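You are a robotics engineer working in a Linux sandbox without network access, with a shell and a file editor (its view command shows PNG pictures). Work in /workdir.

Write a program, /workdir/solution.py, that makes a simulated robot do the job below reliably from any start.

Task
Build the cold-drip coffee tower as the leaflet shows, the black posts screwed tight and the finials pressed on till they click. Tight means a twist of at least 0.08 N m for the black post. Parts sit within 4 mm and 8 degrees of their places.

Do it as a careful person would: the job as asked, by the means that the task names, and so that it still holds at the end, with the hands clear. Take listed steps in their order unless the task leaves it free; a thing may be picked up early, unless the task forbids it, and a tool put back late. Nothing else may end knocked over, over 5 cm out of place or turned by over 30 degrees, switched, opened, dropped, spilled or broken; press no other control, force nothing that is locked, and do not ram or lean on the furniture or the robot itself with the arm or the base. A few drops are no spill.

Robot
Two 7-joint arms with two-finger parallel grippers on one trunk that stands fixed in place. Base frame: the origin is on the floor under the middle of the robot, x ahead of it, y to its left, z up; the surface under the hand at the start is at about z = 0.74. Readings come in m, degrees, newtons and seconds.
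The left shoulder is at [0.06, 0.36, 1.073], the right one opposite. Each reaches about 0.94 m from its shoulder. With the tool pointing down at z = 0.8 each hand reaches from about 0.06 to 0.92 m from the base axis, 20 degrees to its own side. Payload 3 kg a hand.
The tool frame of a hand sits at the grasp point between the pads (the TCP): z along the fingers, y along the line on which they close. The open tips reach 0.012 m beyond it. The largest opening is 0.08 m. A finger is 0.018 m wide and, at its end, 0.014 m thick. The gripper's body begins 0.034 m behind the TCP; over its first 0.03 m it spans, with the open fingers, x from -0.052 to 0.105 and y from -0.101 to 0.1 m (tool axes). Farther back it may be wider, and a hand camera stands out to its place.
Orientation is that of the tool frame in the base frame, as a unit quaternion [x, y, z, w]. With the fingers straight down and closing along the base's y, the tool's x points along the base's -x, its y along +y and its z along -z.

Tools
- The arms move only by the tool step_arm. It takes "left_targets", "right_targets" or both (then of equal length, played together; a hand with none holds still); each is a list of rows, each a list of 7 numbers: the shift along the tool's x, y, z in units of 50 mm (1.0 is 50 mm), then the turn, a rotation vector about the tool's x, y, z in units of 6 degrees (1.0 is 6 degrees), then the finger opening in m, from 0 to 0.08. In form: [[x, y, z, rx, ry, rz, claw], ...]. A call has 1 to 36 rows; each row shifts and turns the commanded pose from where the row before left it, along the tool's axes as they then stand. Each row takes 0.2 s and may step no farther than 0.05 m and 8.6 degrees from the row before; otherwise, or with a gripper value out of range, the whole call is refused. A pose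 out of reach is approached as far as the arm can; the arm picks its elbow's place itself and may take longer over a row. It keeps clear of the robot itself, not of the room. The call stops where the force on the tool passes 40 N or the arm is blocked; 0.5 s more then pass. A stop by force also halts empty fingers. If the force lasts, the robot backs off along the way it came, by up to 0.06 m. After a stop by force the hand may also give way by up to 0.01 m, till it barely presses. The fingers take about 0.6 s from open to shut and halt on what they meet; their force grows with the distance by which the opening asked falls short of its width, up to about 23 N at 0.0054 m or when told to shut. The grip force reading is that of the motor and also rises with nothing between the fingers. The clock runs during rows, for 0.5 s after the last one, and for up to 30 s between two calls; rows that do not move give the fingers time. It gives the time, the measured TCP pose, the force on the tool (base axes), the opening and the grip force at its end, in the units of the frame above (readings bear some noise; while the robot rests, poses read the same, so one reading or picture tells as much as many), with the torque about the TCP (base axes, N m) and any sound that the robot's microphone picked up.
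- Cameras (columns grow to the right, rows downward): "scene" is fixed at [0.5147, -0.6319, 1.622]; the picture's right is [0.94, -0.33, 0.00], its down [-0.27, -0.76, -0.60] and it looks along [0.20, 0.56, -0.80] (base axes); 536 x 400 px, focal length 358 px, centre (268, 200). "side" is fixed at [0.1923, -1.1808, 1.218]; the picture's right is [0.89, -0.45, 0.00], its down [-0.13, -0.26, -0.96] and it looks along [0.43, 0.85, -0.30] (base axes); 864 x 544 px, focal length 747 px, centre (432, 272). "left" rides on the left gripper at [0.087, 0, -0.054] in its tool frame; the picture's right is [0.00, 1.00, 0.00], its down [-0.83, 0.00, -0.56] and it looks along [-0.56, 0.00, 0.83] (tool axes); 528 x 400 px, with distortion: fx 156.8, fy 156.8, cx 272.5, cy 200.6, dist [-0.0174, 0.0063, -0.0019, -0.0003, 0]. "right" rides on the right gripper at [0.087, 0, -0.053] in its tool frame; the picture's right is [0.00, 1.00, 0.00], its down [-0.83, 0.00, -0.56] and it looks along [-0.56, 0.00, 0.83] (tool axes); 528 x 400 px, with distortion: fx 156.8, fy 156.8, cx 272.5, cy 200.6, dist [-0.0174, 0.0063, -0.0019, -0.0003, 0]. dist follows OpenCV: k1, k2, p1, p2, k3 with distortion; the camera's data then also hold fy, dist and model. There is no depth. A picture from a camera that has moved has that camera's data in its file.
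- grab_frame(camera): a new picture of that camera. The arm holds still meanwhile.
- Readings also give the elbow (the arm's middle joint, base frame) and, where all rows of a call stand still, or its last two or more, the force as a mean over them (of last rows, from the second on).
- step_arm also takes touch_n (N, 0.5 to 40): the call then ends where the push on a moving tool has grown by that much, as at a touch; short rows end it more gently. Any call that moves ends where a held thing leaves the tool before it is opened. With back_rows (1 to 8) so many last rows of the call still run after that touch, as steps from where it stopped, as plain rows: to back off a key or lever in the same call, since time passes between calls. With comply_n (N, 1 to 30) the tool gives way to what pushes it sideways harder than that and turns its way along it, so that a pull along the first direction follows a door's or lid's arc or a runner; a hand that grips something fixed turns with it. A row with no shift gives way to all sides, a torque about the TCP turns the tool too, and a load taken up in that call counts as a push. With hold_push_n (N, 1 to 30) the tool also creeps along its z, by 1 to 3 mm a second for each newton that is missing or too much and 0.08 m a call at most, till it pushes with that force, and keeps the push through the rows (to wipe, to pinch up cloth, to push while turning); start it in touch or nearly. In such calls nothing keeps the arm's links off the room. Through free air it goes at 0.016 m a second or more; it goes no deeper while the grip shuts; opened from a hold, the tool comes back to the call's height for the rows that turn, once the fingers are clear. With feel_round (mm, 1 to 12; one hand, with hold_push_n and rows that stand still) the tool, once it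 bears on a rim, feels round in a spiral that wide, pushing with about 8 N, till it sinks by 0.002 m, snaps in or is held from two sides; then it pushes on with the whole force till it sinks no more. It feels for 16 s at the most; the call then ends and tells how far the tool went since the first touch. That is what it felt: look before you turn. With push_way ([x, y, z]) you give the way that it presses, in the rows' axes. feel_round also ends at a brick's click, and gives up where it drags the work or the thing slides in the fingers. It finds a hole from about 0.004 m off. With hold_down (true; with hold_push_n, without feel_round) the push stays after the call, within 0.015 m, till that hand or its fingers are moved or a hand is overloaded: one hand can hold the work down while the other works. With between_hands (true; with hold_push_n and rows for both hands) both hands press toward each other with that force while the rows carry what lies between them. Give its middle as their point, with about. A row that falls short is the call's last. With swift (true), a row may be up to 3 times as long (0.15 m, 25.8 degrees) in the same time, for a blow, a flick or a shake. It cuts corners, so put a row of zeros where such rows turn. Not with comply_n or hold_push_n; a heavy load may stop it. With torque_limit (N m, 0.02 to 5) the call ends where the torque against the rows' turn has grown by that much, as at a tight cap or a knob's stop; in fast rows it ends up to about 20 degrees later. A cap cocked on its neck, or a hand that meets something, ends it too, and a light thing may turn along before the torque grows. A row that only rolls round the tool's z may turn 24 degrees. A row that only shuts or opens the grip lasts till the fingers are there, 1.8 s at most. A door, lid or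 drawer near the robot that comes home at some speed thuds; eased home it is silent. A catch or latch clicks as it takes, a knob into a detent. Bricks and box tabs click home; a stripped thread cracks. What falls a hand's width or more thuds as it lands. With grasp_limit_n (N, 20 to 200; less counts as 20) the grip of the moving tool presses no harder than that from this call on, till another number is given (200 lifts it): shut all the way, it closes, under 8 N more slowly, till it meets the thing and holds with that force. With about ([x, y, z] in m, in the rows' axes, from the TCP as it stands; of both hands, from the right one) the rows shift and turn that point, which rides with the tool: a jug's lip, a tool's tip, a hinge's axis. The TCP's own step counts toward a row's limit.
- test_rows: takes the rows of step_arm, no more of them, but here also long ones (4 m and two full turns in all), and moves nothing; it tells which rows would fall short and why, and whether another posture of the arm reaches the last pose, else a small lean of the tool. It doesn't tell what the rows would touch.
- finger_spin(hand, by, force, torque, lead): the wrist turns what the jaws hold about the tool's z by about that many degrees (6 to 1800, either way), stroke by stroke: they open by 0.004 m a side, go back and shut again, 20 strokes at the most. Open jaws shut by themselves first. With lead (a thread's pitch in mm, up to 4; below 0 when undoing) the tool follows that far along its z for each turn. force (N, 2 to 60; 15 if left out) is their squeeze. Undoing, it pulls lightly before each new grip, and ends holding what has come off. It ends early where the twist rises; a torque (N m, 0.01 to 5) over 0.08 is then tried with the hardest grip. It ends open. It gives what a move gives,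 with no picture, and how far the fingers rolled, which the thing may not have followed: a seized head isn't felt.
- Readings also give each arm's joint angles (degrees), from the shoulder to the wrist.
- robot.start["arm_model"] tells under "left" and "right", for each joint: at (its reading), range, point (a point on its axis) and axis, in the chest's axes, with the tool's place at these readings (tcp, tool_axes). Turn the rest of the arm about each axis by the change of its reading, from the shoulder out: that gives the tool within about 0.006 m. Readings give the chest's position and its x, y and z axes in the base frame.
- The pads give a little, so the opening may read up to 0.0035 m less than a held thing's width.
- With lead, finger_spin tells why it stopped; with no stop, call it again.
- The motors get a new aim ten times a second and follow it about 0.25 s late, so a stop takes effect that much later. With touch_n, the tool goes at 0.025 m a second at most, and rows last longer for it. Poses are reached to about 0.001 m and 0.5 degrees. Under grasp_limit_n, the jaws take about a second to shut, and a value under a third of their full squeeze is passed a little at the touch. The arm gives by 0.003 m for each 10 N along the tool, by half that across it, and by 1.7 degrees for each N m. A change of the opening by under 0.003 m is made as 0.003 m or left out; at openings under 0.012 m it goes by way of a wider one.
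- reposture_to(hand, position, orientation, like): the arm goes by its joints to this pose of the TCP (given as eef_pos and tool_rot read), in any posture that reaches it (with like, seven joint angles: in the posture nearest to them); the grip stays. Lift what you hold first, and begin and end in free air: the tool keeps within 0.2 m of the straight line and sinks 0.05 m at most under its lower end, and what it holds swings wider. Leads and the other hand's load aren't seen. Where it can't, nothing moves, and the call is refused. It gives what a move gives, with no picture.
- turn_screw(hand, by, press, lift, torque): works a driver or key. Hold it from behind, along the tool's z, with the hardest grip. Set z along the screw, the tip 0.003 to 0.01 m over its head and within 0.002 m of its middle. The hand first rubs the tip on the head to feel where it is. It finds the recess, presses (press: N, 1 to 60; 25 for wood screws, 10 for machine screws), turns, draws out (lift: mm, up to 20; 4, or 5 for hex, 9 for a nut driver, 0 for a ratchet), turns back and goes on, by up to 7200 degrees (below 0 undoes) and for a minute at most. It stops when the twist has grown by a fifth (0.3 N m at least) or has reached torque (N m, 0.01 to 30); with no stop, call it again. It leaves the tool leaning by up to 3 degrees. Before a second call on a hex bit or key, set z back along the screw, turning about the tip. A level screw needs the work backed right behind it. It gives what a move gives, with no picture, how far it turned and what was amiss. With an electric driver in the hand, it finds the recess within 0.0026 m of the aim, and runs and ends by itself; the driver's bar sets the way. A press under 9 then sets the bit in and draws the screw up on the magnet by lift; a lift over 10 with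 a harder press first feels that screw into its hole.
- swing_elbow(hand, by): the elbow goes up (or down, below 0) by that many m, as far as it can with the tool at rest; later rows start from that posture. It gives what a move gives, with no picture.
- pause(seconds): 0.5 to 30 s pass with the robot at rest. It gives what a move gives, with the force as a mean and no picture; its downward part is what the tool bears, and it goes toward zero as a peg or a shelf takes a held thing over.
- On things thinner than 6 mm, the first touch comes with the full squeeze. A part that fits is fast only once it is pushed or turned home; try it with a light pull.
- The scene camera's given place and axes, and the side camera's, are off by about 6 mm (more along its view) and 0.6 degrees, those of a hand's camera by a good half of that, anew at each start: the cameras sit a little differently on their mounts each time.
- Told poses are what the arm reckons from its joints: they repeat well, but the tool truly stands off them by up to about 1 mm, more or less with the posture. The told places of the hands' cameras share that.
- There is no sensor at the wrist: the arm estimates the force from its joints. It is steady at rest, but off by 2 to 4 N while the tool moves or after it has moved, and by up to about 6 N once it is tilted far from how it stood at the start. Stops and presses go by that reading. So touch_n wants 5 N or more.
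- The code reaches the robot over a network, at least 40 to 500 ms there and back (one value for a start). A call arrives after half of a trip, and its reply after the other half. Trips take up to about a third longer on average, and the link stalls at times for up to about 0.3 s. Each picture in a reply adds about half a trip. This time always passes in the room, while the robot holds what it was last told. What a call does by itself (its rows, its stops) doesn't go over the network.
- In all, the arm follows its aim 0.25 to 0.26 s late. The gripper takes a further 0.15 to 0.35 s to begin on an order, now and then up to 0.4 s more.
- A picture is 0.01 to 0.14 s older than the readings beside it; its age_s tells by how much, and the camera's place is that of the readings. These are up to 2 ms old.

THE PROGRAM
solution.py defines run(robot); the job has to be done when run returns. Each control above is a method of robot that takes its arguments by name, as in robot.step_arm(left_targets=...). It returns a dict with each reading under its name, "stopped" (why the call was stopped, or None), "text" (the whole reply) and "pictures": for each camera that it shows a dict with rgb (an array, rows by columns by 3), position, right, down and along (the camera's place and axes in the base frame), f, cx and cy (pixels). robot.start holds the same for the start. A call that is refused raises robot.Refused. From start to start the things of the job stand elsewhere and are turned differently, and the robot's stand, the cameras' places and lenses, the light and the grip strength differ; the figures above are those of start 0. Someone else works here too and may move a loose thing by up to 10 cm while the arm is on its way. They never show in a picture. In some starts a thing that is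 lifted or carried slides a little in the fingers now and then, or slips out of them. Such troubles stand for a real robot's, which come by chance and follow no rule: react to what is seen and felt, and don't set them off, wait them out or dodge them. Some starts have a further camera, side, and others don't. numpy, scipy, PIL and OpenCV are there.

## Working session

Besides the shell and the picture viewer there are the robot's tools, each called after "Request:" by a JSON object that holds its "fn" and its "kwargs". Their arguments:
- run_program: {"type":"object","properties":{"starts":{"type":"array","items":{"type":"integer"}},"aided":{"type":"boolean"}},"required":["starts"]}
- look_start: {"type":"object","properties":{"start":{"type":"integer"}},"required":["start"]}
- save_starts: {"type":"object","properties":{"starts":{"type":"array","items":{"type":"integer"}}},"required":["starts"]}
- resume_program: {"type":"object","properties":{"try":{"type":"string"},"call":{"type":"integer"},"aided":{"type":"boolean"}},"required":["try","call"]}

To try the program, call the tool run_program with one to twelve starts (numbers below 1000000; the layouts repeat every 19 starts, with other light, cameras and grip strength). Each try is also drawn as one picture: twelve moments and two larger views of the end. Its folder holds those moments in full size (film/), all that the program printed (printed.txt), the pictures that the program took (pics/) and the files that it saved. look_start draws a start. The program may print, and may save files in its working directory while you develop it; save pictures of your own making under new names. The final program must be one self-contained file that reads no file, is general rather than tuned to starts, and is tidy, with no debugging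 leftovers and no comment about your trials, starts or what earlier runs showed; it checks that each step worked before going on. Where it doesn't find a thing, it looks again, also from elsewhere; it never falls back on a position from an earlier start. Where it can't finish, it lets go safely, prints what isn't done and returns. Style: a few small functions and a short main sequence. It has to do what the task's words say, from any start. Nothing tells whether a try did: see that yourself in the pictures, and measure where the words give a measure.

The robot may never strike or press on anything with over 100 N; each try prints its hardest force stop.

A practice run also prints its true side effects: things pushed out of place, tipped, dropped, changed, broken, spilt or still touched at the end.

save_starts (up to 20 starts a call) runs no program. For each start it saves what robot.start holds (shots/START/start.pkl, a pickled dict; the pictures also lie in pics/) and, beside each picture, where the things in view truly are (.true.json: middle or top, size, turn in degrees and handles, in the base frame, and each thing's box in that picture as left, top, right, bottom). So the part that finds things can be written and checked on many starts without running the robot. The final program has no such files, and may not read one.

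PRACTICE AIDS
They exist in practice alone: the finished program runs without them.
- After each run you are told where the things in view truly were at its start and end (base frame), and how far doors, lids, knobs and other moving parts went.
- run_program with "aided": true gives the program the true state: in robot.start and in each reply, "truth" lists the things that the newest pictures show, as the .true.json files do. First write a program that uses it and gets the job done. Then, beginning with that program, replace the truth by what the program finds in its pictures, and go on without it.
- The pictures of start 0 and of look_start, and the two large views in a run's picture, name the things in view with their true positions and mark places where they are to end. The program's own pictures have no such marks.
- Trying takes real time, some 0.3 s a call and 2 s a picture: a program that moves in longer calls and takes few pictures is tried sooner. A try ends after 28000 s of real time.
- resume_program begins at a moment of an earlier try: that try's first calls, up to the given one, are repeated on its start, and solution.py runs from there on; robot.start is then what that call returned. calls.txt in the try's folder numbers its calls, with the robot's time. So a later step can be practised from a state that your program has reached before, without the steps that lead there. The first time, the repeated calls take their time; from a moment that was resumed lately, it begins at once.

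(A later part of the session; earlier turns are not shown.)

```bash
cd /workdir && cat src/f_plan.py; sed -n 1,260p src/g_job.py
```

```text
# ---------------------------------------------------------------- planning grips and ways

# height: of the TCP over the part's underside; width: the opening that holds it;
# entry: how far over its seat the part first meets the tower; slack: from how far over it the part has gone in.
Grip = namedtuple('Grip', 'height width entry slack')
GRIPS = {
    'base': Grip(0.035, 0.0055, 0.0, 0.0),
    'black post': Grip(0.100, 0.0151, 0.012, 0.008),
    'carafe': Grip(0.090, 0.0475, 0.004, 0.0025),
    'shelf': Grip(0.0135, 0.0155, 0.024, 0.004),
    'cup': Grip(0.052, 0.0576, 0.014, 0.004),
    'filter': Grip(0.051, 0.0119, 0.057, 0.008),
    'sprinkler': Grip(0.019, 0.0562, 0.006, 0.0035),
    'brass post': Grip(0.080, 0.0151, 0.014, 0.006),
    'finial': Grip(0.016, 0.0187, 0.009, 0.005),
    'flask': Grip(0.094, 0.0515, 0.014, 0.004),
    'lid': Grip(0.019, 0.0536, 0.006, 0.0035),
    'needle': Grip(0.1205, 0.0173, 0.107, 0.004),
}
# Where along its axis a lying part can be gripped, and from what lean a part drops back onto its foot.
LYING_GRIPS = {'black post': (0.090, 0.060, 0.030), 'brass post': (0.070, 0.045, 0.020), 'finial': (0.011,),
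               'carafe': (0.086,), 'cup': (0.050, 0.030), 'flask': (0.095,), 'filter': (0.043,), 'needle': (0.121,),
               'sprinkler': (0.010,), 'lid': (0.010,)}
RIGHTING = {'finial': 24, 'filter': 28, 'cup': 10, 'sprinkler': 32, 'lid': 32}
UPRIGHT_ONLY = ('shelf', 'filter', 'carafe')
PITCHES = (0, -7, -14, -21, -28, -35, -42, -49)
FAIR, BLOCKED = 5.0, 16.0
Plan = namedtuple('Plan', 'cost hand take put')
NO_PLAN = Plan(np.inf, None, None, None)
Room = namedtuple('Room', 'columns back left')


@dataclass(eq=False)
class Part:
    kind: str
    pose: Pose
    move_before: int = None
    moved: bool = False


def columns_of(kind, pose):
    """Upright cylinders (x, y, radius, top) that enclose a part."""
    if kind in THREEFOLD:
        hub, end = ((0.084, 0.020), (0.003, 0.032)) if kind == 'base' else ((0.042, 0.010), (0.015, 0.010))
        return [(*pose.p[:2], hub[0], pose.p[2] + hub[1])] + [
            (*pose.apply(POST_CIRCLE * heading(corner))[:2], end[0], pose.p[2] + end[1]) for corner in CORNERS]
    radii, heights = SHAPES[kind].profile.T
    if standing(pose):
        return [(*pose.p[:2], radius, pose.p[2] + heights[radii >= radius].max()) for radius in set(radii)]
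    levels = np.linspace(0, heights[-1], 12)
    return [(x, y, radius, z + radius * math.sin(math.radians(pose.lean)))
            for (x, y, z), radius in zip(pose.apply(np.outer(levels, UP)), np.interp(levels, heights, radii))]


def holder_columns(things):
    """Cylinders that enclose the rack under the posts and the stand under the needle."""
    posts = [pose.p[:2] for kind, pose in things if kind.endswith('post')]
    return ([(*(a + b) / 2, 0.024, TABLE + RACK) for a, b in itertools.product(posts, posts) if a[0] <= b[0]]
            + [(*pose.p[:2], 0.032, TABLE + RACK) for kind, pose in things if kind == 'needle'])


def leaflet_columns(pose):
    """Rows of cylinders that rise like stairs over the leaflet."""
    return [(*pose.apply([Leaflet.depth * row / 8 + 0.03, y, 0])[:2], 0.03, TABLE + Leaflet.height * (row + 1) / 8)
            for row in range(8) for y in np.linspace(-1, 1, 12) * (Leaflet.width / 2 - 0.022)]


def top_of(kind, pose):
    return max(column[3] for column in columns_of(kind, pose))


def box_points(xs, ys, z):
    return [(x, y, z) for x in np.linspace(*xs, 2 + int((xs[1] - xs[0]) / 0.008))
            for y in np.linspace(*ys, 2 + int((ys[1] - ys[0]) / 0.008))]


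PALM = np.array(box_points((-0.028, 0.020), (-0.101, 0.101), -0.034)
                + box_points((-0.052, -0.036), (-0.101, 0.101), -0.043)
                + box_points((0.028, 0.036), (-0.101, 0.101), -0.043)
                + box_points((0.044, 0.105), (-0.022, 0.022), -0.034)
                + [(x, y, -0.09) for x in (-0.052, 0.036) for y in np.linspace(-0.104, 0.104, 21)])


def finger_points(opening):
    return np.array([(x, side * (opening / 2 + y), z) for x in (-0.009, 0, 0.009) for side in (-1, 1)
                     for z, thick in ((0.012, 0.014), (-0.004, 0.016), (-0.02, 0.02)) for y in (0, thick)])


def body_of(hand, pose, extra=()):
    """Points and radii that fill the palm, the extra points in the tool's axes, the wrist and the forearm."""
    wrist = hand.wrist(pose)
    back = unit(hand.shoulder + UP * 0.12 - wrist)
    inward = hand.sign * unit(np.cross(back, pose.R[:, 2]))
    along = np.repeat(np.arange(-0.04, 0.4, 0.04), 3)
    bulge = np.interp(along, [-0.04, 0, 0.06, 0.22], [0.01, 0.08, 0.08, 0]) * np.resize([0, 0.5, 1], len(along))
    groups = [(pose.apply(np.vstack([PALM, *extra])), 0.0),
              (pose.apply(np.outer([-0.13, -0.17, -0.21, -0.25], UP)), 0.046),
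              (wrist + np.outer(along, back) + np.outer(bulge, inward), 0.053)]
    return np.vstack([points for points, _ in groups]), np.hstack([[r] * len(points) for points, r in groups])


def beside(points, columns):
    """How far each point is to the side of each column."""
    return np.hypot(points[:, :1] - columns[:, 0], points[:, 1:2] - columns[:, 1]) - columns[:, 2]


def clearance(hand, pose, room, opening=None):
    """How near the palm and forearm, and with an opening the fingers, come to anything."""
    points, radii = body_of(hand, pose, [finger_points(opening)] if opening else [])
    columns = room.columns[room.columns[:, 3] > points[:, 2].min() - 0.05]
    aside, above = beside(points, columns), points[:, 2:] - columns[:, 3]
    things = np.where((aside > 0) & (above > 0), np.hypot(aside, above), np.maximum(aside, above)).min(1, initial=1)
    back = max(room.back, pose.p[0] + 0.03)
    walls = np.minimum(0.88 * (back - points[:, 0]) + 0.47 * (points[:, 2] - TABLE), room.left - points[:, 1])
    return min(np.min(things - radii), np.min(walls - radii) / 8 + 0.012, points[:len(PALM), 2].min() - TABLE)


def awkwardness(hand, tool, room, opening=None):
    """The cost of a tool pose: for passing near things, for a twisted or stretched arm and for having failed."""
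    free, spare = clearance(hand, tool, room, opening), hand.spare_reach(tool)
    failures = sum(gap(pose.p, tool.p) < 0.03 and np.trace(pose.R.T @ tool.R) > 2.9 for pose in hand.failed)
    return (50 * max(0, 0.02 - free) + 2500 * max(0, 0.004 - free) + 0.3 * (hand.twist(tool) / 150) ** 2
            + 5 * max(0, 0.04 - spare) + 400 * max(0, 0.009 - spare) + max(0, 15 - hand.bend(tool)) / 10 + 3 * failures)


def holds(part, pitch):
    """For each way to hold a part: its pose in the tool's axes, and the tool poses that take it so."""
    kind, pose = part.kind, part.pose
    point, yaws = UP * GRIPS[kind].height, range(0, 360, 10)
    if kind == 'shelf':
        point, yaws = point - heading(0) * (Shelf.hub + Shelf.bore) / 2, CORNERS
        tools = [pose @ tool_pose(point, yaw, pitch) for yaw in (90, -90)]
    elif standing(pose):
        tools = [pose @ tool_pose(point, 0, pitch)]
    elif upended(pose):
        tools = [tool_pose(pose.apply(UP * SHAPES[kind].height * 0.4), pose.yaw, pitch) @ Pose([0, 0, -0.005])]
    else:
        yaws = [0]
        tools = [tool_pose(pose.apply(UP * z), pose.yaw + flip, pitch) for z in LYING_GRIPS[kind] for flip in (0, 180)]
    for tool in tools:
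        tips = tool.apply(finger_points(0))[:, 2].min()
        held = tool.shifted(UP * max(0, underside(kind, pose) + 0.0015 - tips)).inverse() @ pose
        yield held, [pose @ upright([0, 0, 0], yaw) @ held.inverse() for yaw in yaws]


def best_tool(hand, tools, lift, room, opening=None):
    """The least awkward of these tool poses, and its cost."""
    return min(((awkwardness(hand, tool, room, opening), tool) for tool in tools
                if hand.reaches(tool) and hand.reaches(tool.shifted(UP * lift))),
               key=lambda option: option[0], default=(np.inf, None))


def above_floor(room, part):
    """The room without what the part lies on."""
    return room._replace(columns=room.columns[room.columns[:, 3] > underside(part.kind, part.pose) + 0.003])


def like_poses(kind, pose):
    """The poses, turned about the vertical, that serve as well as this one."""
    yaws = CORNERS if kind == 'shelf' else range(0, 360, 10) if standing(pose) or upended(pose) else [0]
    return [Pose(pose.p, turn(UP * yaw) @ pose.R) for yaw in yaws]


def plan_carry(hand, part, target, room, entry=0.0, pitches=PITCHES):
    """The cheapest way for this hand to take the part and to set it down at the target, if there is one."""
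    best, around = NO_PLAN, above_floor(room, part)
    targets = like_poses(part.kind, target) if target else []
    for pitch in pitches:
        extra = abs(pitch) / (12 if standing(part.pose) else 50)
        for held, takes in holds(part, pitch) if best.cost > extra else ():
            taking, take = best_tool(hand, takes, 0.03, around, GRIPS[part.kind].width + 0.018)
            if taking + extra < best.cost:
                puts = [pose @ held.inverse() for pose in targets]
                putting, put = best_tool(hand, puts, entry + 0.012, room) if puts else (0, None)
                best = min(best, Plan(taking + putting + extra, hand, take, put), key=lambda plan: plan.cost)
    return best


def passing_height(hand, pose, columns, margin):
    """The least height of the TCP at which the hand and its load pass over everything here."""
    extra = [finger_points(max(hand.opening, hand.claw))]
    if hand.load:
        extra.append(np.vstack(hulls_of(hand.load.kind, hand.load.pose))[::5])
        if not hand.load.stood:
            extra.append(-UP @ pose.R * (SHAPES[hand.load.kind].height + 0.01))
    points, radii = body_of(hand, pose, extra)
    tops = np.where(beside(points, columns) < radii[:, None] + margin, columns[:, 3], TABLE).max(1)
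    return pose.p[2] + np.max(tops + radii + margin - points[:, 2])


def way_over(hand, start, via, goal, columns):
    """Poses from over start, by way of a point, to over the goal. They rise once and sink once, and only as
    far as they must with a load; an empty hand keeps well up."""
    corners = np.array([start.p, via, goal.p])
    marks = np.cumsum([0, gap(start.p, via) + 1e-6, gap(via, goal.p) + 1e-6])
    spin, tilt = hand.swing(start, goal)
    rows = max(marks[-1] / (0.025 if hand.load else 0.04), math.hypot(spin, np.linalg.norm(tilt)) / 7.7)
    poses = [Pose([np.interp(share * marks[-1], marks, axis) for axis in corners.T],
                  turn(UP * spin * share) @ start.R @ turn(tilt * share))
             for share in np.linspace(0, 1, math.ceil(rows) + 1)]
    heights = np.r_[start.p[2], np.zeros(len(poses) - 2), goal.p[2]]
    for _ in range(2):
        needs = [passing_height(hand, pose, columns, 0.016 if hand.load else 0.022) for pose in poses]
        heights = np.maximum(heights, ndimage.maximum_filter1d(needs, 3 if hand.load else 7))
        heights = np.minimum(np.maximum.accumulate(heights), np.maximum.accumulate(heights[::-1])[::-1])
        poses = [hand.drawn_in(Pose(at_height(pose.p, z), pose.R)) for pose, z in zip(poses, heights)]
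    return poses


def low_way(hand, start, goal, room, front):
    """The way for a load that keeps it lowest, with little detour."""
    vias = [start.p + reach * heading(angle) for reach in (0.07, 0.14) for angle in range(0, 360, 24)]
    vias = [via for via in vias if via[0] > min(front + 0.07, start.p[0]) and via[0] < room.back - 0.05
            and via[1] < max(room.left - 0.11, start.p[1]) and 0.33 < gap(via, hand.shoulder) < 0.78]
    ways = [way_over(hand, start, via, goal, room.columns) for via in [(start.p + goal.p) / 2] + vias]
    return min(ways, key=lambda way: sum(gap(a.p, b.p) * (b.p[2] - start.p[2] + 0.05) for a, b in zip(way, way[1:])))


def distances(points, start, end):
    """The horizontal distances of points from the stretch between start and end."""
    way, offsets = (end - start)[:2], points[:, :2] - start[:2]
    share = np.clip(offsets @ way / (way @ way + 1e-12), 0, 1)
    return np.linalg.norm(offsets - np.outer(share, way), axis=1)


# ---------------------------------------------------------------- the bench

def seats(kind, z, corners=False):
    return [(kind, pose) for _, pose in on_corners(None, z * MM)] if corners else [(kind, Pose(UP * z * MM))]


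STEPS = (seats('black post', 20, True) + seats('carafe', 20) + seats('shelf', 124) + seats('cup', 120)
         + seats('filter', 123) + seats('sprinkler', 174) + seats('brass post', 134, True) + seats('shelf', 220)
         + seats('finial', 231, True) + seats('flask', 216) + seats('lid', 306) + seats('needle', 215))
LEFT_HANDED = ('black post', 'brass post', 'shelf')
AREA = (0.3, -0.8), (1.04, 0.62)


def tower_of(steps):
    return Group(SHAPES['base'].members + [(SHAPES[kind], seat) for kind, seat in steps])


class Bench:
    """The two hands, the parts on the table and the tower."""

    def __init__(self, robot):
        self.robot = robot
        self.hands = self.left, self.right = Hand(robot, 'left'), Hand(robot, 'right')
        self.parts, self.built, self.fixtures, self.lost = [], [], [], []
        self.base = self.edges = self.walls = None

    def hand_for(self, kind):
        return self.left if kind in LEFT_HANDED else self.right

    def of_kind(self, kind):
        return [part for part in self.parts if part.kind == kind]

    def things(self, without=(), built=None):
        """The kind and the pose of every part whose place is known."""
        return ([(part.kind, part.pose) for part in self.parts + [self.base] if part not in without]
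                + [(kind, self.base.pose @ seat) for kind, seat in (self.built if built is None else built)])

    def top_on(self, kind, seat):
        return top_end(kind, self.base.pose @ seat)

    def room(self, without=(), built=None):
        columns = [column for thing in self.things(without, built) for column in columns_of(*thing)]
        return Room(np.array(columns + self.fixtures), *self.walls)

    def lose(self, part, why):
        """Notes that a part has to be looked for, and breaks the step off."""
        self.parts = [other for other in self.parts if other is not part]
        self.lost.append((part.kind, part.pose.p))
        raise Trouble(f'the {part.kind} {why}')


def park(bench, hand):
    if gap(hand.pose.p, hand.rest.p) > 0.01:
        travel(bench, hand, hand.rest)
        if abs(hand.joints[2]) > 12:
            hand.straighten()


def travel(bench, hand, goal):
    """Goes up, across and down to the goal, with the other hand out of the way."""
    if goal is not hand.rest:
        if abs(hand.joints[2]) > 35 and not hand.load:
            park(bench, hand)
        park(bench, bench.left if hand is bench.right else bench.right)
    if hand.load:
        way = low_way(hand, hand.pose.shifted(UP * 0.03), goal, bench.room(), bench.edges[0])
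        hand.move(hand.pose.shifted(UP * 0.03), step=0.015)
        hand.check_load()
        hand.go(*way, goal, step=0.03)
        hand.check_load()
    else:
        columns = bench.room().columns if bench.base else np.array([[0, 0, 9, TABLE + 0.22]])
        hand.go(*way_over(hand, hand.pose, (hand.pose.p + goal.p) / 2, goal, columns), goal)


def lower(hand, tool, entry):
    """Feels its way down from entry over the tool pose, and tells how far over it the hand stopped."""
    hand.go(tool.shifted(UP * (entry + 0.005)), step=0.02)
    hand.move(tool.shifted(-UP * 0.005), step=0.0025, touch_n=8)
    hand.check_load()
    return hand.pose.p[2] - tool.p[2]


def point_at(bench, point):
    """Brings shut fingertips over a point, and gives the hand and the pose in which they touch it."""
    options = []
    for hand, pitch in itertools.product(bench.hands, PITCHES[:3]):
        tools = [tool_pose(point, yaw, pitch) @ Pose([0, 0, -0.012]) for yaw in range(0, 360, 15)]
        cost, tool = best_tool(hand, tools, 0.02, bench.room())
        options.append((cost + 3 * gap(hand.pose.p, point) + (pitch / 6) ** 2, hand, tool))
    cost, hand, tool = min(options, key=lambda option: option[0])
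    if cost > BLOCKED + 5:
        raise Stuck(f'no hand gets to {point.round(3)}')
    hand.grip(0)
    travel(bench, hand, tool.shifted(UP * 0.022))
    return hand, tool


def felt_at(bench, point):
    """Whether fingertips that come from above meet something at this point."""
    hand, tool = point_at(bench, point)
    height = lower(hand, tool.shifted(-UP * 0.003), 0.018) - 0.003
    note('felt', '', hand, height)
    hand.rise(0.04)
    return abs(height) < 0.004


# ---------------------------------------------------------------- finding the parts

def told_offset(views):
    """By how much the told places of a camera are shifted, level, against those of its tool."""
    axes = np.vstack([np.c_[view.tool.R, np.eye(3)[:, :2]] for view in views])
    apart = np.hstack([view.picture['position'] - view.tool.p for view in views])
    return np.r_[np.linalg.lstsq(axes, apart, rcond=None)[0][3:], 0]


def calibrate(bench, hand, kind, pose, earlier):
    """Finds how the hand's camera sits on its mount, from looks at one part from several sides.
    Gives the earlier views and the new ones, all set right."""
    views = []
    for twist, z in ((75, 1.0), (75, 0.91), (-5, 0.91), (-85, 0.91), (-165, 0.91)):
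        high = hand.drawn_in(hand.facing(at_height(pose.p, 1.0), twist))
        hand.go(Pose(at_height(high.p, z), high.R)) if views else travel(bench, hand, high)
        views.append(hand.look())
    hand.offset = told_offset(earlier + views)
    for view in views:
        view.camera = hand.camera(view.picture)
    result = best_fit(fit(SHAPES[kind], start, views, [0.005, 0.005, 0.0003, 0, 0, 3], (14, 14, 11, 8, 6, 4, 3, 2, 2, 2),
                          camera_play=[0.003, 0.003, 0.004, 0.5, 0.5, 0.5])
                      for start in (pose, measure(kind, pose.p, views, 0.012).pose))
    note('calib', kind, result, pose)
    if result.support < 0.55:
        raise Trouble(f'the {hand.side} camera does not show the {kind} clearly')
    hand.mount = hand.mount @ result.camera
    for view in earlier + views:
        view.camera = hand.camera(view.picture)
    return earlier + views


def sweep(bench, hand, kind, stations):
    """Views from the stations (x, y, yaw), and from beside them till a part of this kind is found, on which the
    hand's camera is then calibrated."""
    views = []
    for inward, z in ((0, 1.0), (0.08, 1.04), (0.16, 0.98)):
        for x, y, yaw in stations:
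            travel(bench, hand, hand.drawn_in(tool_pose([x, y - hand.sign * inward, z], yaw)))
            views.append(hand.look())
        chart = Map(views, *AREA)
        bench.edges = bench.edges or chart.table_edges()
        for pose in search(chart, kind, 1, [], bench.edges):
            return calibrate(bench, hand, kind, pose, views)
    raise Stuck(f'no {kind} is to be seen')


def survey(bench):
    """Looks the table over and finds the parts."""
    views = sweep(bench, bench.right, 'base', ((0.53, -0.52, 0), (0.76, -0.52, 60), (0.76, -0.3, 120),
                                               (0.53, -0.3, 0), (0.53, -0.08, 0), (0.74, -0.08, 120)))
    views += sweep(bench, bench.left, 'shelf', ((0.53, 0.36, 0), (0.76, 0.38, -90), (0.76, 0.14, -120), (0.53, 0.12, 0)))
    chart, things, missing = Map(views, *AREA), [], []
    for kind, count in COUNTS.items():
        found = search(chart, kind, count, things, bench.edges)
        things += [(kind, pose) for pose in found]
        missing += [kind] * (count - len(found))
    if 'base' in missing:
        raise Trouble('the base is not to be seen')
    bench.base, *bench.parts = [Part(*thing) for thing in things]
    leaflet = search_leaflet(views, np.array([bench.edges[0] + 0.46, bench.base.pose.p[1], TABLE]))
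    bench.fixtures = holder_columns(things) + (leaflet_columns(leaflet) if leaflet else [])
    bench.walls = bench.edges[0] + 0.45, max(pose.p[1] for _, pose in things) + 0.11
    bench.lost = [(kind, bench.base.pose.p) for kind in missing]


def look_round(bench, point, height, count):
    """Views of a point from several sides, from this height or as near to it as there is room."""
    hand = min(bench.hands, key=lambda hand: gap(hand.shoulder, point))
    hand.claw, room, views = OPEN, bench.room(), []
    for sector in sorted(np.array_split(np.arange(-170, 91, 20), count),
                         key=lambda sector: sector[0] * (-1 if hand.twist(hand.pose) > -40 else 1)):
        options = []
        for twist, back in itertools.product(sector, (0, 0.04, 0.08, 0.12)):
            pose = hand.drawn_in(hand.facing(at_height(point, height), twist) @ Pose([back, 0, 0]))
            pose = Pose(at_height(pose.p, max(height, passing_height(hand, pose, room.columns, 0.022))), pose.R)
            pose = hand.drawn_in(pose)
            eye = pose.apply([0.087, 0, -0.054])
            options.append((awkwardness(hand, pose, room) / 30 + np.linalg.norm(eye - point)
                            + abs(twist - sector.mean()) / 2000, pose))
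        travel(bench, hand, min(options, key=lambda option: option[0])[1])
        views.append(hand.look())
    return views


def find_tower(bench, near):
    """Finds the base, with what stands on it, after it has been moved."""
    views = look_round(bench, near, max(0.92, TABLE + tower_of(bench.built).height + 0.03), 2)
    if bench.built:
        poses = [upright(near, bench.base.pose.yaw + yaw) for yaw in range(-60, 60, 6)]
    else:
        poses = search(Map(views, near - 0.25, near + 0.25), 'base', 1, [], bench.edges) or [bench.base.pose]
    result = locate(tower_of(bench.built), poses, grid(0.12 * bool(bench.built), 0.003), views, [0.003, 0.003, 0, 0, 0, 3])
    note('found', 'base', result, bench.base.pose)
    if result.support < CLEARLY:
        raise Trouble('the base is not to be seen')
    bench.base.pose = result.pose
    for part in bench.parts:
        part.move_before = None


def on_tower(bench, number, views, reach):
    """The best fit for a step's part on or about its seat."""
    kind, seat = STEPS[number]
    shape = Group([(SHAPES[kind], seat)], tower_of(STEPS[:number]).members)
    shifts = np.vstack([grid(reach, 0.002) + UP * z for z in np.arange(0, min(GRIPS[kind].entry, 0.024) + MM, 0.003)])
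    play = [0.002, 0.002, 0.001, 0, 0, 0]
    result = likelier(fit(shape, bench.base.pose, views, play), locate(shape, [bench.base.pose], shifts, views, play))
    return result._replace(pose=result.pose @ seat)


def right_way_up(bench, kind, pose):
    """The sprinkler looks much the same from both sides, but only its upper side is hollow."""
    if kind == 'sprinkler' and not 8 < pose.lean < 172:
        foot = at_height(middle(kind, pose), underside(kind, pose))
        with contextlib.suppress(Stuck):
            return resting(kind, foot, 0, 180 * felt_at(bench, foot + UP * SHAPES[kind].height))
    return pose


def find_part(bench, kind, near):
    """Looks for a part round a place, and then all over the table."""
    due = STEPS[len(bench.built)]
    if kind == due[0] == 'filter' and gap(near, bench.base.pose.p) < 0.06 and felt_at(bench, bench.top_on(*due)):
        return bench.built.append(due)
    stations = [np.array([bench.edges[0] + x, y, TABLE]) for x in (0.1, 0.32) for y in np.arange(-0.55, 0.4, 0.23)]
    for centre in [at_height(near, TABLE)] + sorted(stations, key=lambda station: gap(station, near)):
        views = look_round(bench, centre, 0.96, 3)
        if kind == due[0] != 'filter' and gap(centre, bench.base.pose.p) < 0.1:
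            result = on_tower(bench, len(bench.built), views, 0.025)
            if result.support > 0.5:
                return bench.parts.append(Part(kind, result.pose))
        masked = [copy.deepcopy(view) for view in views]
        for view, (other, pose) in itertools.product(masked, bench.things()):
            if other not in THREEFOLD or kind in ('lid', 'shelf') or pose.p[2] > TABLE + 0.05:
                view.cover(hulls_of(other, pose))
        chart = Map(masked, centre - 0.22, centre + 0.22)
        for guess in itertools.islice(search_fallen(chart, kind, bench.things(), bench.edges, views), 2):
            note('guess', kind, guess, guess.pose)
            place = middle(kind, guess.pose)
            close = look_round(bench, place, top_of(kind, guess.pose) + 0.07, 2)
            result = any_pose(kind, place, close, 0.024 if kind in RACKED else 0.012, guess.pose)
            note('found', kind, result, guess.pose)
            if result.support > CLEARLY:
                return bench.parts.append(Part(kind, right_way_up(bench, kind, settled(kind, result.pose))))
    raise Stuck(f'the {kind} is not to be found')


# ---------------------------------------------------------------- taking and setting down

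def look_at(hand, kind, pose, reach):
```

```bash
cd /workdir && sed -n 260,760p src/g_job.py
```

```text
def look_at(hand, kind, pose, reach):
    """Fits a part that rests near this pose."""
    spins = (0,) if standing(pose) else (-8, -4, 0, 4, 8)
    pivot = Pose(middle(kind, pose))
    poses = [upright(pivot.p, spin) @ pivot.inverse() @ pose for spin in spins]
    play = [0.003, 0.003, 0, 0, 0, 3 * (kind in THREEFOLD or not standing(pose))]
    shape, views = shape_of(kind, pose), [hand.look()]
    return best_fit([fit(shape, pose, views, play), locate(shape, poses, grid(reach, reach / 10), views, play)])


def take(bench, part, plan):
    """Looks at a part from close by and grips it."""
    hand, width = plan.hand, GRIPS[part.kind].width
    over = UP * (top_of(part.kind, part.pose) - plan.take.p[2])
    hand.claw = OPEN
    travel(bench, hand, hand.drawn_in(plan.take.shifted(over + UP * 0.035)))
    result = look_at(hand, part.kind, part.pose, 0.015)
    note('take', part.kind, result, part.pose)
    if result.support < FAINTLY:
        bench.lose(part, 'is not where it was')
    tool, part.pose = result.pose @ part.pose.inverse() @ plan.take, result.pose
    hand.claw = min(OPEN, width + (0.012 if part.kind == 'base' else 0.018))
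    hand.go(tool.shifted(over + UP * 0.019))
    if not hand.move(tool, step=0.005, touch_n=10) or hand.pose.p[2] < tool.p[2] + 0.002:
        hand.grip(0)
    if abs(hand.opening - width) > 0.003:
        hand.failed.append(tool)
        hand.grip(width + 0.018)
        hand.move(tool.shifted(over + UP * 0.025), step=0.02)
        bench.lose(part, 'has not come between the fingers')


def carry(bench, part, plan, lift):
    """Takes a part to a little over where the plan puts it."""
    hand, centred = plan.hand, plan.take.inverse() @ part.pose
    take(bench, part, plan)
    held = hand.pose.inverse() @ part.pose
    held.p[1] = centred.p[1]
    hand.load = Load(part.kind, held, held, hand.pose, standing(part.pose), GRIPS[part.kind].width)
    bench.parts.remove(part)
    travel(bench, hand, hand.drawn_in(plan.put.shifted(UP * lift + 0.012 * heading(plan.put.yaw))))


def look_at_load(hand):
    """Measures how far the held part has slid or swung, and gives the view with it masked out."""
    load, view = hand.load, hand.look()
    shape, pivot = (SHAPES if load.stood else FALLEN)[load.kind], upright(hand.pose.p, hand.pose.yaw)
    play = [0.0005 if load.stood else 0.002, 0.0007, 0.002, 0.3, 0.7 if load.stood else 2, load.kind == 'shelf']
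    poses = [pivot @ leaning([0, 0, 0], 0, swing) @ pivot.inverse() @ hand.pose @ load.gripped @ upright([0, 0, 0], spin)
             for swing in ([0] if load.stood else range(-45, 46, 3))
             for spin in (range(-12, 13, 2) if load.kind == 'shelf' else [0])]
    result = likelier(fit(shape, hand.pose @ load.pose, [view], play, pivot=pivot),
                      locate(shape, poses, np.outer(np.arange(-0.014, 0.0011, MM), UP), [view], play, pivot))
    note('held', load.kind, result, hand.pose @ load.pose)
    if result.support > FAINTLY:
        load.pose = hand.pose.inverse() @ result.pose
    view.cover(hulls_of(load.kind, hand.pose @ load.pose))
    return view


def tool_for(hand, target):
    """The tool pose nearest to the present one that sets the held part down at the target."""
    held = hand.pose @ hand.load.pose
    if hand.load.kind == 'shelf':
        return upright(target.p, held.yaw - wrap(held.yaw - target.yaw, 120)) @ hand.load.pose.inverse()
    righting = Rotation.align_vectors([target.R[:, 2]], [held.R[:, 2]])[0].as_matrix()
    return Pose(target.p, righting @ held.R) @ hand.load.pose.inverse()


def let_go(hand):
    load, hand.load = hand.load, None
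    hand.grip(GRIPS[load.kind].width + (0.005 if load.kind == 'filter' else 0.012))
    hand.rise(max(0, top_of(load.kind, hand.pose @ load.pose) - hand.pose.p[2]) + 0.035)


def spare_place(bench, hand):
    """A tool pose that sets the held part down where it was taken or, as a post's peg is easily missed, on the table."""
    load, tools = hand.load, []
    if load.stood and load.kind.endswith('post'):
        tools = [upright(pose.p, yaw) @ load.gripped.inverse() for yaw in range(0, 360, 20)
                 for _, pose in standing_places(bench, Part(load.kind, Pose(at_height(hand.pose.p, TABLE))), ())[:3]]
    return best_tool(hand, tools, 0.06, bench.room())[1] or load.taken


def put_down(bench, hand):
    """Sets down what the hand still holds, however low it hangs now. Either way it has to be looked for."""
    load, tool = hand.load, hand.load.taken
    hand.grip(0)
    if hand.opening > 0.003:
        sunk = 0.035 * (hand.opening < GRIPS[load.kind].width - 0.003)
        load.pose, load.width = load.gripped.shifted(-sunk * UP @ hand.pose.R), hand.opening
        if gap(hand.pose.p, tool.p) > 0.003:
            tool = spare_place(bench, hand)
            travel(bench, hand, hand.drawn_in(tool.shifted(UP * (sunk + 0.03))))
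        hand.move(tool.shifted(-UP * 0.004), step=0.004, touch_n=8)
    bench.lost.append((load.kind, hand.pose.p))
    let_go(hand)


# ---------------------------------------------------------------- making room

def table_spots(bench, part, radius, step):
    """Spots on the table, within reach of the part's hand, with this much room to the table's edges."""
    (front, right, _), shoulder = bench.edges, bench.hand_for(part.kind).shoulder
    spots = at_height(middle(part.kind, part.pose), TABLE) + grid(0.6, step)
    (x, y, _), span = spots.T, distances(spots, shoulder, shoulder)
    return spots[(front + radius + 0.01 < x) & (x < front + 0.42 - radius) & (right + 0.04 < y - radius)
                 & (y + radius < bench.walls[1] - 0.1) & (0.35 < span) & (span < 0.77)]


def best_few(places):
    """The cheapest of the places (cost, pose) that lie well apart."""
    few = []
    for cost, pose in sorted(places, key=lambda place: place[0]):
        if len(few) < 6 and all(gap(pose.p, other.p) > 0.05 for _, other in few):
            few.append((cost, pose))
    return few


def standing_places(bench, part, keep_clear):
    """Poses from which a part's hand can later take it straight from above, with their costs."""
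    radius, shoulder = SHAPES[part.kind].radius, bench.hand_for(part.kind).shoulder
    spots = table_spots(bench, part, radius, 0.02)
    free = beside(spots, bench.room([part]).columns).min(1) - radius
    tower = keep_clear[1] if keep_clear else bench.base.pose.p
    shadow = np.array([distances(tower[None], shoulder, spot)[0] for spot in spots])
    costs = (distances(spots, part.pose.p, part.pose.p) + 10 * (0.06 - free).clip(0) + 20 * (0.19 - shadow).clip(0)
             + 2 * (distances(spots, shoulder, shoulder) - 0.65).clip(0)
             + 10 * (bench.edges[0] + radius + 0.05 - spots[:, 0]).clip(0))
    usable = free > 0.01
    if keep_clear:
        usable &= distances(spots, *keep_clear) > DISC.radius + 0.018 + radius
    lean = 0 if standing(part.pose) else 180 if upended(part.pose) else RIGHTING.get(part.kind, 0)
    pose = resting(part.kind, np.zeros(3), part.pose.yaw, lean)
    return best_few((cost, pose.shifted(spot)) for cost, spot in zip(costs[usable], spots[usable]))


def lying_places(bench, part):
    """Poses in which a part could lie so that its hand can take it slantwise by its top end, with their costs."""
    kind, hand, room, places = part.kind, bench.hand_for(part.kind), bench.room([part]), []
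    lean = (UPENDED if upended(part.pose) else LYING)[kind]
    level, spots = resting(kind, np.zeros(3), 0, lean), table_spots(bench, part, SHAPES[kind].height / 2, 0.03)
    _, (slantwise,) = next(holds(Part(kind, resting(kind, np.zeros(3), 0, LYING[kind])), PITCHES[-1]))
    for spot, yaw in itertools.product(spots[beside(spots, room.columns).min(1) > 0.02], range(0, 360, 30)):
        pose, tool = upright(spot, yaw) @ level, upright(spot, yaw) @ slantwise
        if hand.reaches(tool) and gap(spot, part.pose.p) < 0.45:
            outline = np.array(columns_of(kind, pose))
            free = np.min(beside(outline, room.columns) - outline[:, 2:3])
            if free > 0.008:
                places.append((awkwardness(hand, tool, room, GRIPS[kind].width + 0.018) + 3 * gap(spot, part.pose.p)
                               + 20 * max(0, 0.03 - free), pose))
    return best_few(places)


def move_aside(bench, part, keep_clear=()):
    """Sets a part down on a better spot, off the stretch keep_clear, and as near to upright as can be done."""
    room, kind, places = bench.room([part]), part.kind, []
    if kind != 'needle':
        places += standing_places(bench, part, keep_clear)
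    if not standing(part.pose):
        detour = (-12 if upended(part.pose) else 5) + sum(cost for cost, _ in places[:1])
        places += [(detour + cost, pose) for cost, pose in lying_places(bench, part)]
    plans = [(plan_carry(hand, part, target, room), cost) for cost, target in places for hand in bench.hands]
    plan, _ = min(plans, key=lambda entry: entry[0].cost + entry[1], default=(NO_PLAN, 0))
    note('aside', kind, plan)
    if plan.cost > BLOCKED + 5:
        raise Stuck(f'there is no way to move the {kind}')
    hand, target = plan.hand, plan.put @ plan.take.inverse() @ part.pose
    carry(bench, part, plan, 0.02 if standing(part.pose) else 0.04)
    for _ in range(3):
        look_at_load(hand)
        tool = tool_for(hand, target)
        if (tool.inverse() @ hand.pose).lean < 3:
            break
        hand.go(hand.drawn_in(tool.shifted(UP * 0.04)))
    height = lower(hand, tool, 0.01)
    note('down', kind, hand, height)
    part.pose = hand.pose @ hand.load.pose
    part.pose = upright(at_height(part.pose.p, TABLE), part.pose.yaw) if standing(target) else part.pose
    bench.parts.append(part)
    let_go(hand)
    if abs(height) > 0.005 or min(target.lean, abs(target.lean - LYING.get(kind, 0))) > 5:
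        bench.lose(part, 'has to be looked at anew')


def within_reach(bench):
    """Whether the left hand can screw on all posts, and the right hand fill the tower."""
    studs = [bench.base.pose.apply(POST_CIRCLE * heading(corner)) for corner in CORNERS]
    return (max(gap(stud, bench.left.shoulder) for stud in studs) < 0.795
            and gap(bench.base.pose.p, bench.right.shoulder) < 0.78)


def in_the_way(bench, site):
    """The parts that the base would meet on its way to the site."""
    def meets(part):
        columns = np.array(columns_of(part.kind, part.pose) + [(*part.pose.p[:2], 0.03, 0)] * (part.kind in RACKED))
        return np.min(distances(columns, bench.base.pose.p, site) - columns[:, 2]) < DISC.radius + 0.015
    return list(filter(meets, bench.parts))


def choose_site(bench):
    """The nearest place for the base within both hands' reach, with few and movable things in the way."""
    here = bench.base.pose.p

    def cost(site):
        return (gap(site, here) + 0.01 * sum(gap(part.pose.p, site) < 0.15 for part in bench.parts)
                + sum(9 if part.kind in RACKED else 0.04 for part in in_the_way(bench, site)))
    sites = [site for site in here + grid(0.24, 0.01) if 0.66 < gap(site, bench.left.shoulder) < 0.725
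             and gap(site, bench.right.shoulder) < 0.76 and site[0] > bench.edges[0] + 0.11]
    for site in sorted(sites, key=cost):
        if all(part.kind not in RACKED and standing_places(bench, part, (here, site))
               for part in in_the_way(bench, site)):
            return site
    raise Stuck('there is no room to bring the base within reach')


def slide_base(bench, site):
    """Draws the base to the site by a stud, if possible by one that leads the way."""
    base = bench.base
    shift, room, plans = site - base.pose.p, bench.room([base]), []
    for hand, corner, yaw in itertools.product(bench.hands, CORNERS, range(0, 360, 15)):
        arm = base.pose.R @ heading(corner)
        ends = [tool_pose(base.pose.p + POST_CIRCLE * arm + UP * GRIPS['base'].height + way, yaw) for way in (0, shift)]
        if all(hand.reaches(end) for end in ends):
            cost = max(awkwardness(hand, ends[0].shifted(share * shift), room) for share in (0, 0.33, 0.67, 1))
            plans.append(Plan(cost + 20 * (np.linalg.norm(shift) - arm @ shift), hand, *ends))
    if not plans:
        raise Stuck('the base is out of reach')
    plan = min(plans, key=lambda plan: plan.cost)
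    note('slide', 'base', plan)
    take(bench, base, plan)
    start = plan.hand.pose
    plan.hand.move(start.shifted(shift), step=0.005, touch_n=20)
    note('slid', 'base', plan.hand, 0)
    base.pose = base.pose.shifted(at_height(plan.hand.pose.p - start.p, 0))
    plan.hand.grip(0.018)
    plan.hand.rise(0.04)
    find_tower(bench, base.pose.p)


def bring_base_near(bench):
    for _ in range(8):
        if within_reach(bench):
            return
        site = choose_site(bench)
        blocking = in_the_way(bench, site)
        if blocking:
            tallest = max(blocking, key=lambda part: SHAPES[part.kind].height)
            if not uncover(bench, tallest):
                move_aside(bench, tallest, (bench.base.pose.p, site))
        else:
            slide_base(bench, site)
    raise Stuck('the base does not get within reach')


def room_at(bench, number, part):
    """What will stand round the part at a later step."""
    done = {kind for kind, _ in STEPS[:number]} - {kind for kind, _ in STEPS[number:]}
    return bench.room([part] + [other for other in bench.parts if other.kind in done], STEPS[:number])


def plan_step(bench, part, number):
    kind, seat = STEPS[number]
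    if standing(part.pose):
        pitches = PITCHES[:1 if kind in UPRIGHT_ONLY else 4]
    else:
        pitches = PITCHES if kind == 'needle' else ()
    return plan_carry(bench.hand_for(kind), part, bench.base.pose @ seat, room_at(bench, number, part),
                      GRIPS[kind].entry, pitches)


def assign(bench, kind, now):
    """Which of the like parts serves best for which of the steps to come: (step, part, plan) for each."""
    numbers = [number for number in range(now, len(STEPS)) if STEPS[number][0] == kind]
    plans = {(number, part): plan_step(bench, part, number) for number in numbers for part in bench.of_kind(kind)}
    pairs = min((list(zip(numbers, order)) for order in itertools.permutations(bench.of_kind(kind))),
                key=lambda pairs: sum(min(plans[pair].cost, 99) * 0.9 ** rank for rank, pair in enumerate(pairs)))
    return [(*pair, plans[pair]) for pair in pairs]


def taking_cost(bench, part, number=None):
    room = bench.room([part]) if number is None else room_at(bench, number, part)
    return min(plan_carry(hand, part, None, room).cost for hand in bench.hands)


def schedule_moves(bench, now):
    """Marks the parts that had better be moved before the growing tower gets in their way."""
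    for kind in {part.kind for part in bench.parts if part.move_before is None} - set(RACKED):
        for turn_comes, part, plan in assign(bench, kind, now):
            part.move_before = -1
            if plan.cost > FAIR and standing(part.pose):
                costs = {number: taking_cost(bench, part, number) for number in range(now, turn_comes + 1)}
                least = min(costs.values())
                if least < costs[turn_comes] - 0.5:
                    part.move_before = max(number for number, cost in costs.items() if cost < least + 0.2)


def neighbours_in_the_way(bench, part):
    """The fewest standing parts that have to go before a hand can get at this one."""
    movable = [other for other in bench.parts if other is not part and other.kind != 'needle' and standing(other.pose)]
    fixed, opening, options = above_floor(bench.room([part] + movable), part), GRIPS[part.kind].width + 0.018, []
    alone = {other: fixed._replace(columns=np.array(columns_of(other.kind, other.pose))) for other in movable}
    for hand, pitch in itertools.product(bench.hands, PITCHES[::2]):
        for tool in (tool for _, takes in holds(part, pitch) for tool in takes[::2]):
            if hand.reaches(tool) and awkwardness(hand, tool, fixed, opening) < FAIR:
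                options.append([other for other in movable if clearance(hand, tool, alone[other], opening) < 0.004])
    return min(options, key=len, default=[])


def uncover(bench, part):
    """Moves the neighbours that keep the hands from a part, and tells whether there were any."""
    for count in range(4):
        blocking = neighbours_in_the_way(bench, part) if taking_cost(bench, part) > 9 else []
        if not blocking:
            break
        move_aside(bench, min(blocking, key=lambda other: taking_cost(bench, other)),
                   (part.pose.p, top_end(part.kind, part.pose)))
    return count > 0


def make_ready(bench, number):
    """Moves and rights parts till this step's part can be fetched, and gives the part and the plan for it."""
    kind = STEPS[number][0]
    if number == 0:
        bring_base_near(bench)
    schedule_moves(bench, number)
    for part in [part for part in bench.parts if part.move_before == number]:
        with contextlib.suppress(Stuck):
            uncover(bench, part)
            move_aside(bench, part)
        part.move_before = -1
    if not bench.of_kind(kind):
        find_part(bench, kind, bench.base.pose.p)
    for _ in range(8):
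        _, part, plan = assign(bench, kind, number)[0]
        note('plan', kind, plan)
        if plan.cost < FAIR + 2 * (not standing(part.pose)):
            return part, plan
        if uncover(bench, part):
            continue
        if not standing(part.pose) or not part.moved and kind not in RACKED and taking_cost(bench, part) < plan.cost - 2:
            part.moved = standing(part.pose)
            move_aside(bench, part)
        elif plan.cost < BLOCKED:
            return part, plan
        else:
            break
    raise Stuck(f'there is no safe way to fetch the {kind}')


# ---------------------------------------------------------------- building

SEARCH = np.array([(0, 0), (0, 0), (-1.8, 0), (1.8, 0), (0, 1.8), (0, -1.8), (-3.5, 0), (3.5, 0)]) * MM


def follow_tower(bench, view):
    """Measures where the tower stands, as this view's hand sees it."""
    result = locate(tower_of(bench.built), [bench.base.pose], grid(0.009, 0.0015), [view], [0.003, 0.003, 0, 0, 0, 3])
    note('tower', 'base', result, bench.base.pose)
    if result.support < 0.3:
        bench.lose(bench.base, 'is not where it was')
    bench.base.pose = result.pose


def seat_part(bench, hand, seat):
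    """Lowers the held part onto its seat. Where it catches, looks again and tries a little to each side."""
    grip = GRIPS[hand.load.kind]
    for x, y in SEARCH:
        follow_tower(bench, look_at_load(hand))
        tool = tool_for(hand, bench.base.pose @ seat)
        height = lower(hand, tool.shifted(turn(UP * tool.yaw) @ [x, y, 0]), grip.entry)
        note('down', hand.load.kind, hand, height)
        if height < grip.slack:
            return
        over = tool.shifted(UP * (grip.entry + 0.012))
        hand.go(Pose(at_height(hand.pose.p, over.p[2]), tool.R), over.shifted(0.012 * heading(tool.yaw)), step=0.006)
    raise Trouble(f'the {hand.load.kind} does not go into its place')


def screw_tight(bench, hand, seat):
    """Turns a post that rests on its stud till the twist rises, with the fingers along it."""
    if hand.pose.lean < 178:
        post = hand.load
        let_go(hand)
        hand.go(tool_pose(seat.apply(UP * 0.15), hand.pose.yaw))
        hand.move(tool_pose(seat.apply(UP * 0.104), hand.pose.yaw), step=0.005, touch_n=10)
        hand.grip(0)
        hand.load = post
    for _ in range(4):
        if 'torque' in str(hand.read(bench.robot.finger_spin(hand=hand.side, by=1800, force=20, torque=0.12, lead=1))):
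            return
    let_go(hand)
    raise Stuck('the black post does not get tight')


def shows_in_place(bench, number, views):
    follow_tower(bench, views[-1])
    result, seat = on_tower(bench, number, views, 0.006), bench.base.pose @ STEPS[number][1]
    note('check', STEPS[number][0], result, seat)
    return result.support > CLEARLY and np.linalg.norm(result.pose.p - seat.p) < 0.004


def seen_in_place(bench, hand, number):
    """Whether a step's part sits on its seat, as seen from where the hand let go of it or from other sides."""
    kind, seat = STEPS[number]
    target = bench.base.pose @ seat
    if gap(hand.pose.p, target.p) < 0.06:
        hand.grip(OPEN)
        if shows_in_place(bench, number, [hand.look()]):
            return True
    return shows_in_place(bench, number, look_round(bench, target.p, top_of(kind, target) + 0.05, 2))


def press_finial(bench, seat):
    """Presses the finial straight down till it clicks."""
    hand, tool = point_at(bench, bench.top_on('finial', seat))
    for force in (24, 29, 34):
        hand.go(tool.shifted(UP * 0.006))
        stopped = hand.move(tool.shifted(-UP * 0.027), step=0.0012, touch_n=force)
        note('pressed', hand.heard, hand, hand.pose.p[2] - tool.p[2])
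        hand.rise(0.02 if stopped else 0.045)
        if 'snap' in bench.left.heard + bench.right.heard:
            return
    raise Stuck('the finial does not click')


def install(bench, number):
    """One step of the leaflet. After trouble, a part that is on its seat already stays there.
    The filter hardly shows in the cup, so it is felt for."""
    kind, seat = STEPS[number]
    hand = bench.hand_for(kind)
    if len(bench.built) == number:
        carry(bench, *make_ready(bench, number), GRIPS[kind].entry + 0.012)
        bench.left.heard = bench.right.heard = ''
        seat_part(bench, hand, seat)
        if kind == 'black post':
            screw_tight(bench, hand, bench.base.pose @ seat)
        bench.built.append((kind, seat))
        let_go(hand)
    if not (felt_at(bench, bench.top_on(kind, seat)) if kind == 'filter' else seen_in_place(bench, hand, number)):
        bench.built.pop()
        bench.lose(Part(kind, bench.base.pose @ seat), 'is not in its place')
    if kind == 'finial':
        press_finial(bench, seat)


def free_hands(bench):
    """Returns what the hands hold, and draws empty fingers up and open."""
    for hand in bench.hands:
        if hand.load:
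            put_down(bench, hand)
        elif hand.claw < OPEN:
            hand.grip(hand.opening + 0.012)
            hand.rise(0.035)
        hand.claw = OPEN


def persist(bench, action, *arguments):
    """Finds again what has been lost and carries an action out, anew after any trouble."""
    for attempt in range(16):
        try:
            if attempt:
                free_hands(bench)
            while bench.lost:
                kind, near = bench.lost[0]
                find_tower(bench, near) if kind == 'base' else find_part(bench, kind, near)
                bench.lost.pop(0)
            return action(bench, *arguments)
        except Trouble as trouble:
            print(f'Trying again: {trouble}.')
    raise Stuck('the same step keeps going wrong')


def withdraw(bench):
    """Frees the hands and parks them."""
    for _ in range(3):
        try:
            free_hands(bench)
            for hand in bench.hands:
                park(bench, hand)
            return
        except (Trouble, bench.robot.Refused) as trouble:
            print(f'The hands are not clear yet: {trouble}.')


def run(robot):
    bench = Bench(robot)
    try:
        persist(bench, survey)
        note('survey', '', bench)
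        for number in range(len(STEPS)):
            persist(bench, install, number)
    except (Stuck, Trouble, robot.Refused) as reason:
        print(f'Stopped: {reason}. Not done:', ', '.join(kind for kind, _ in STEPS[len(bench.built):]))
    withdraw(bench)
```

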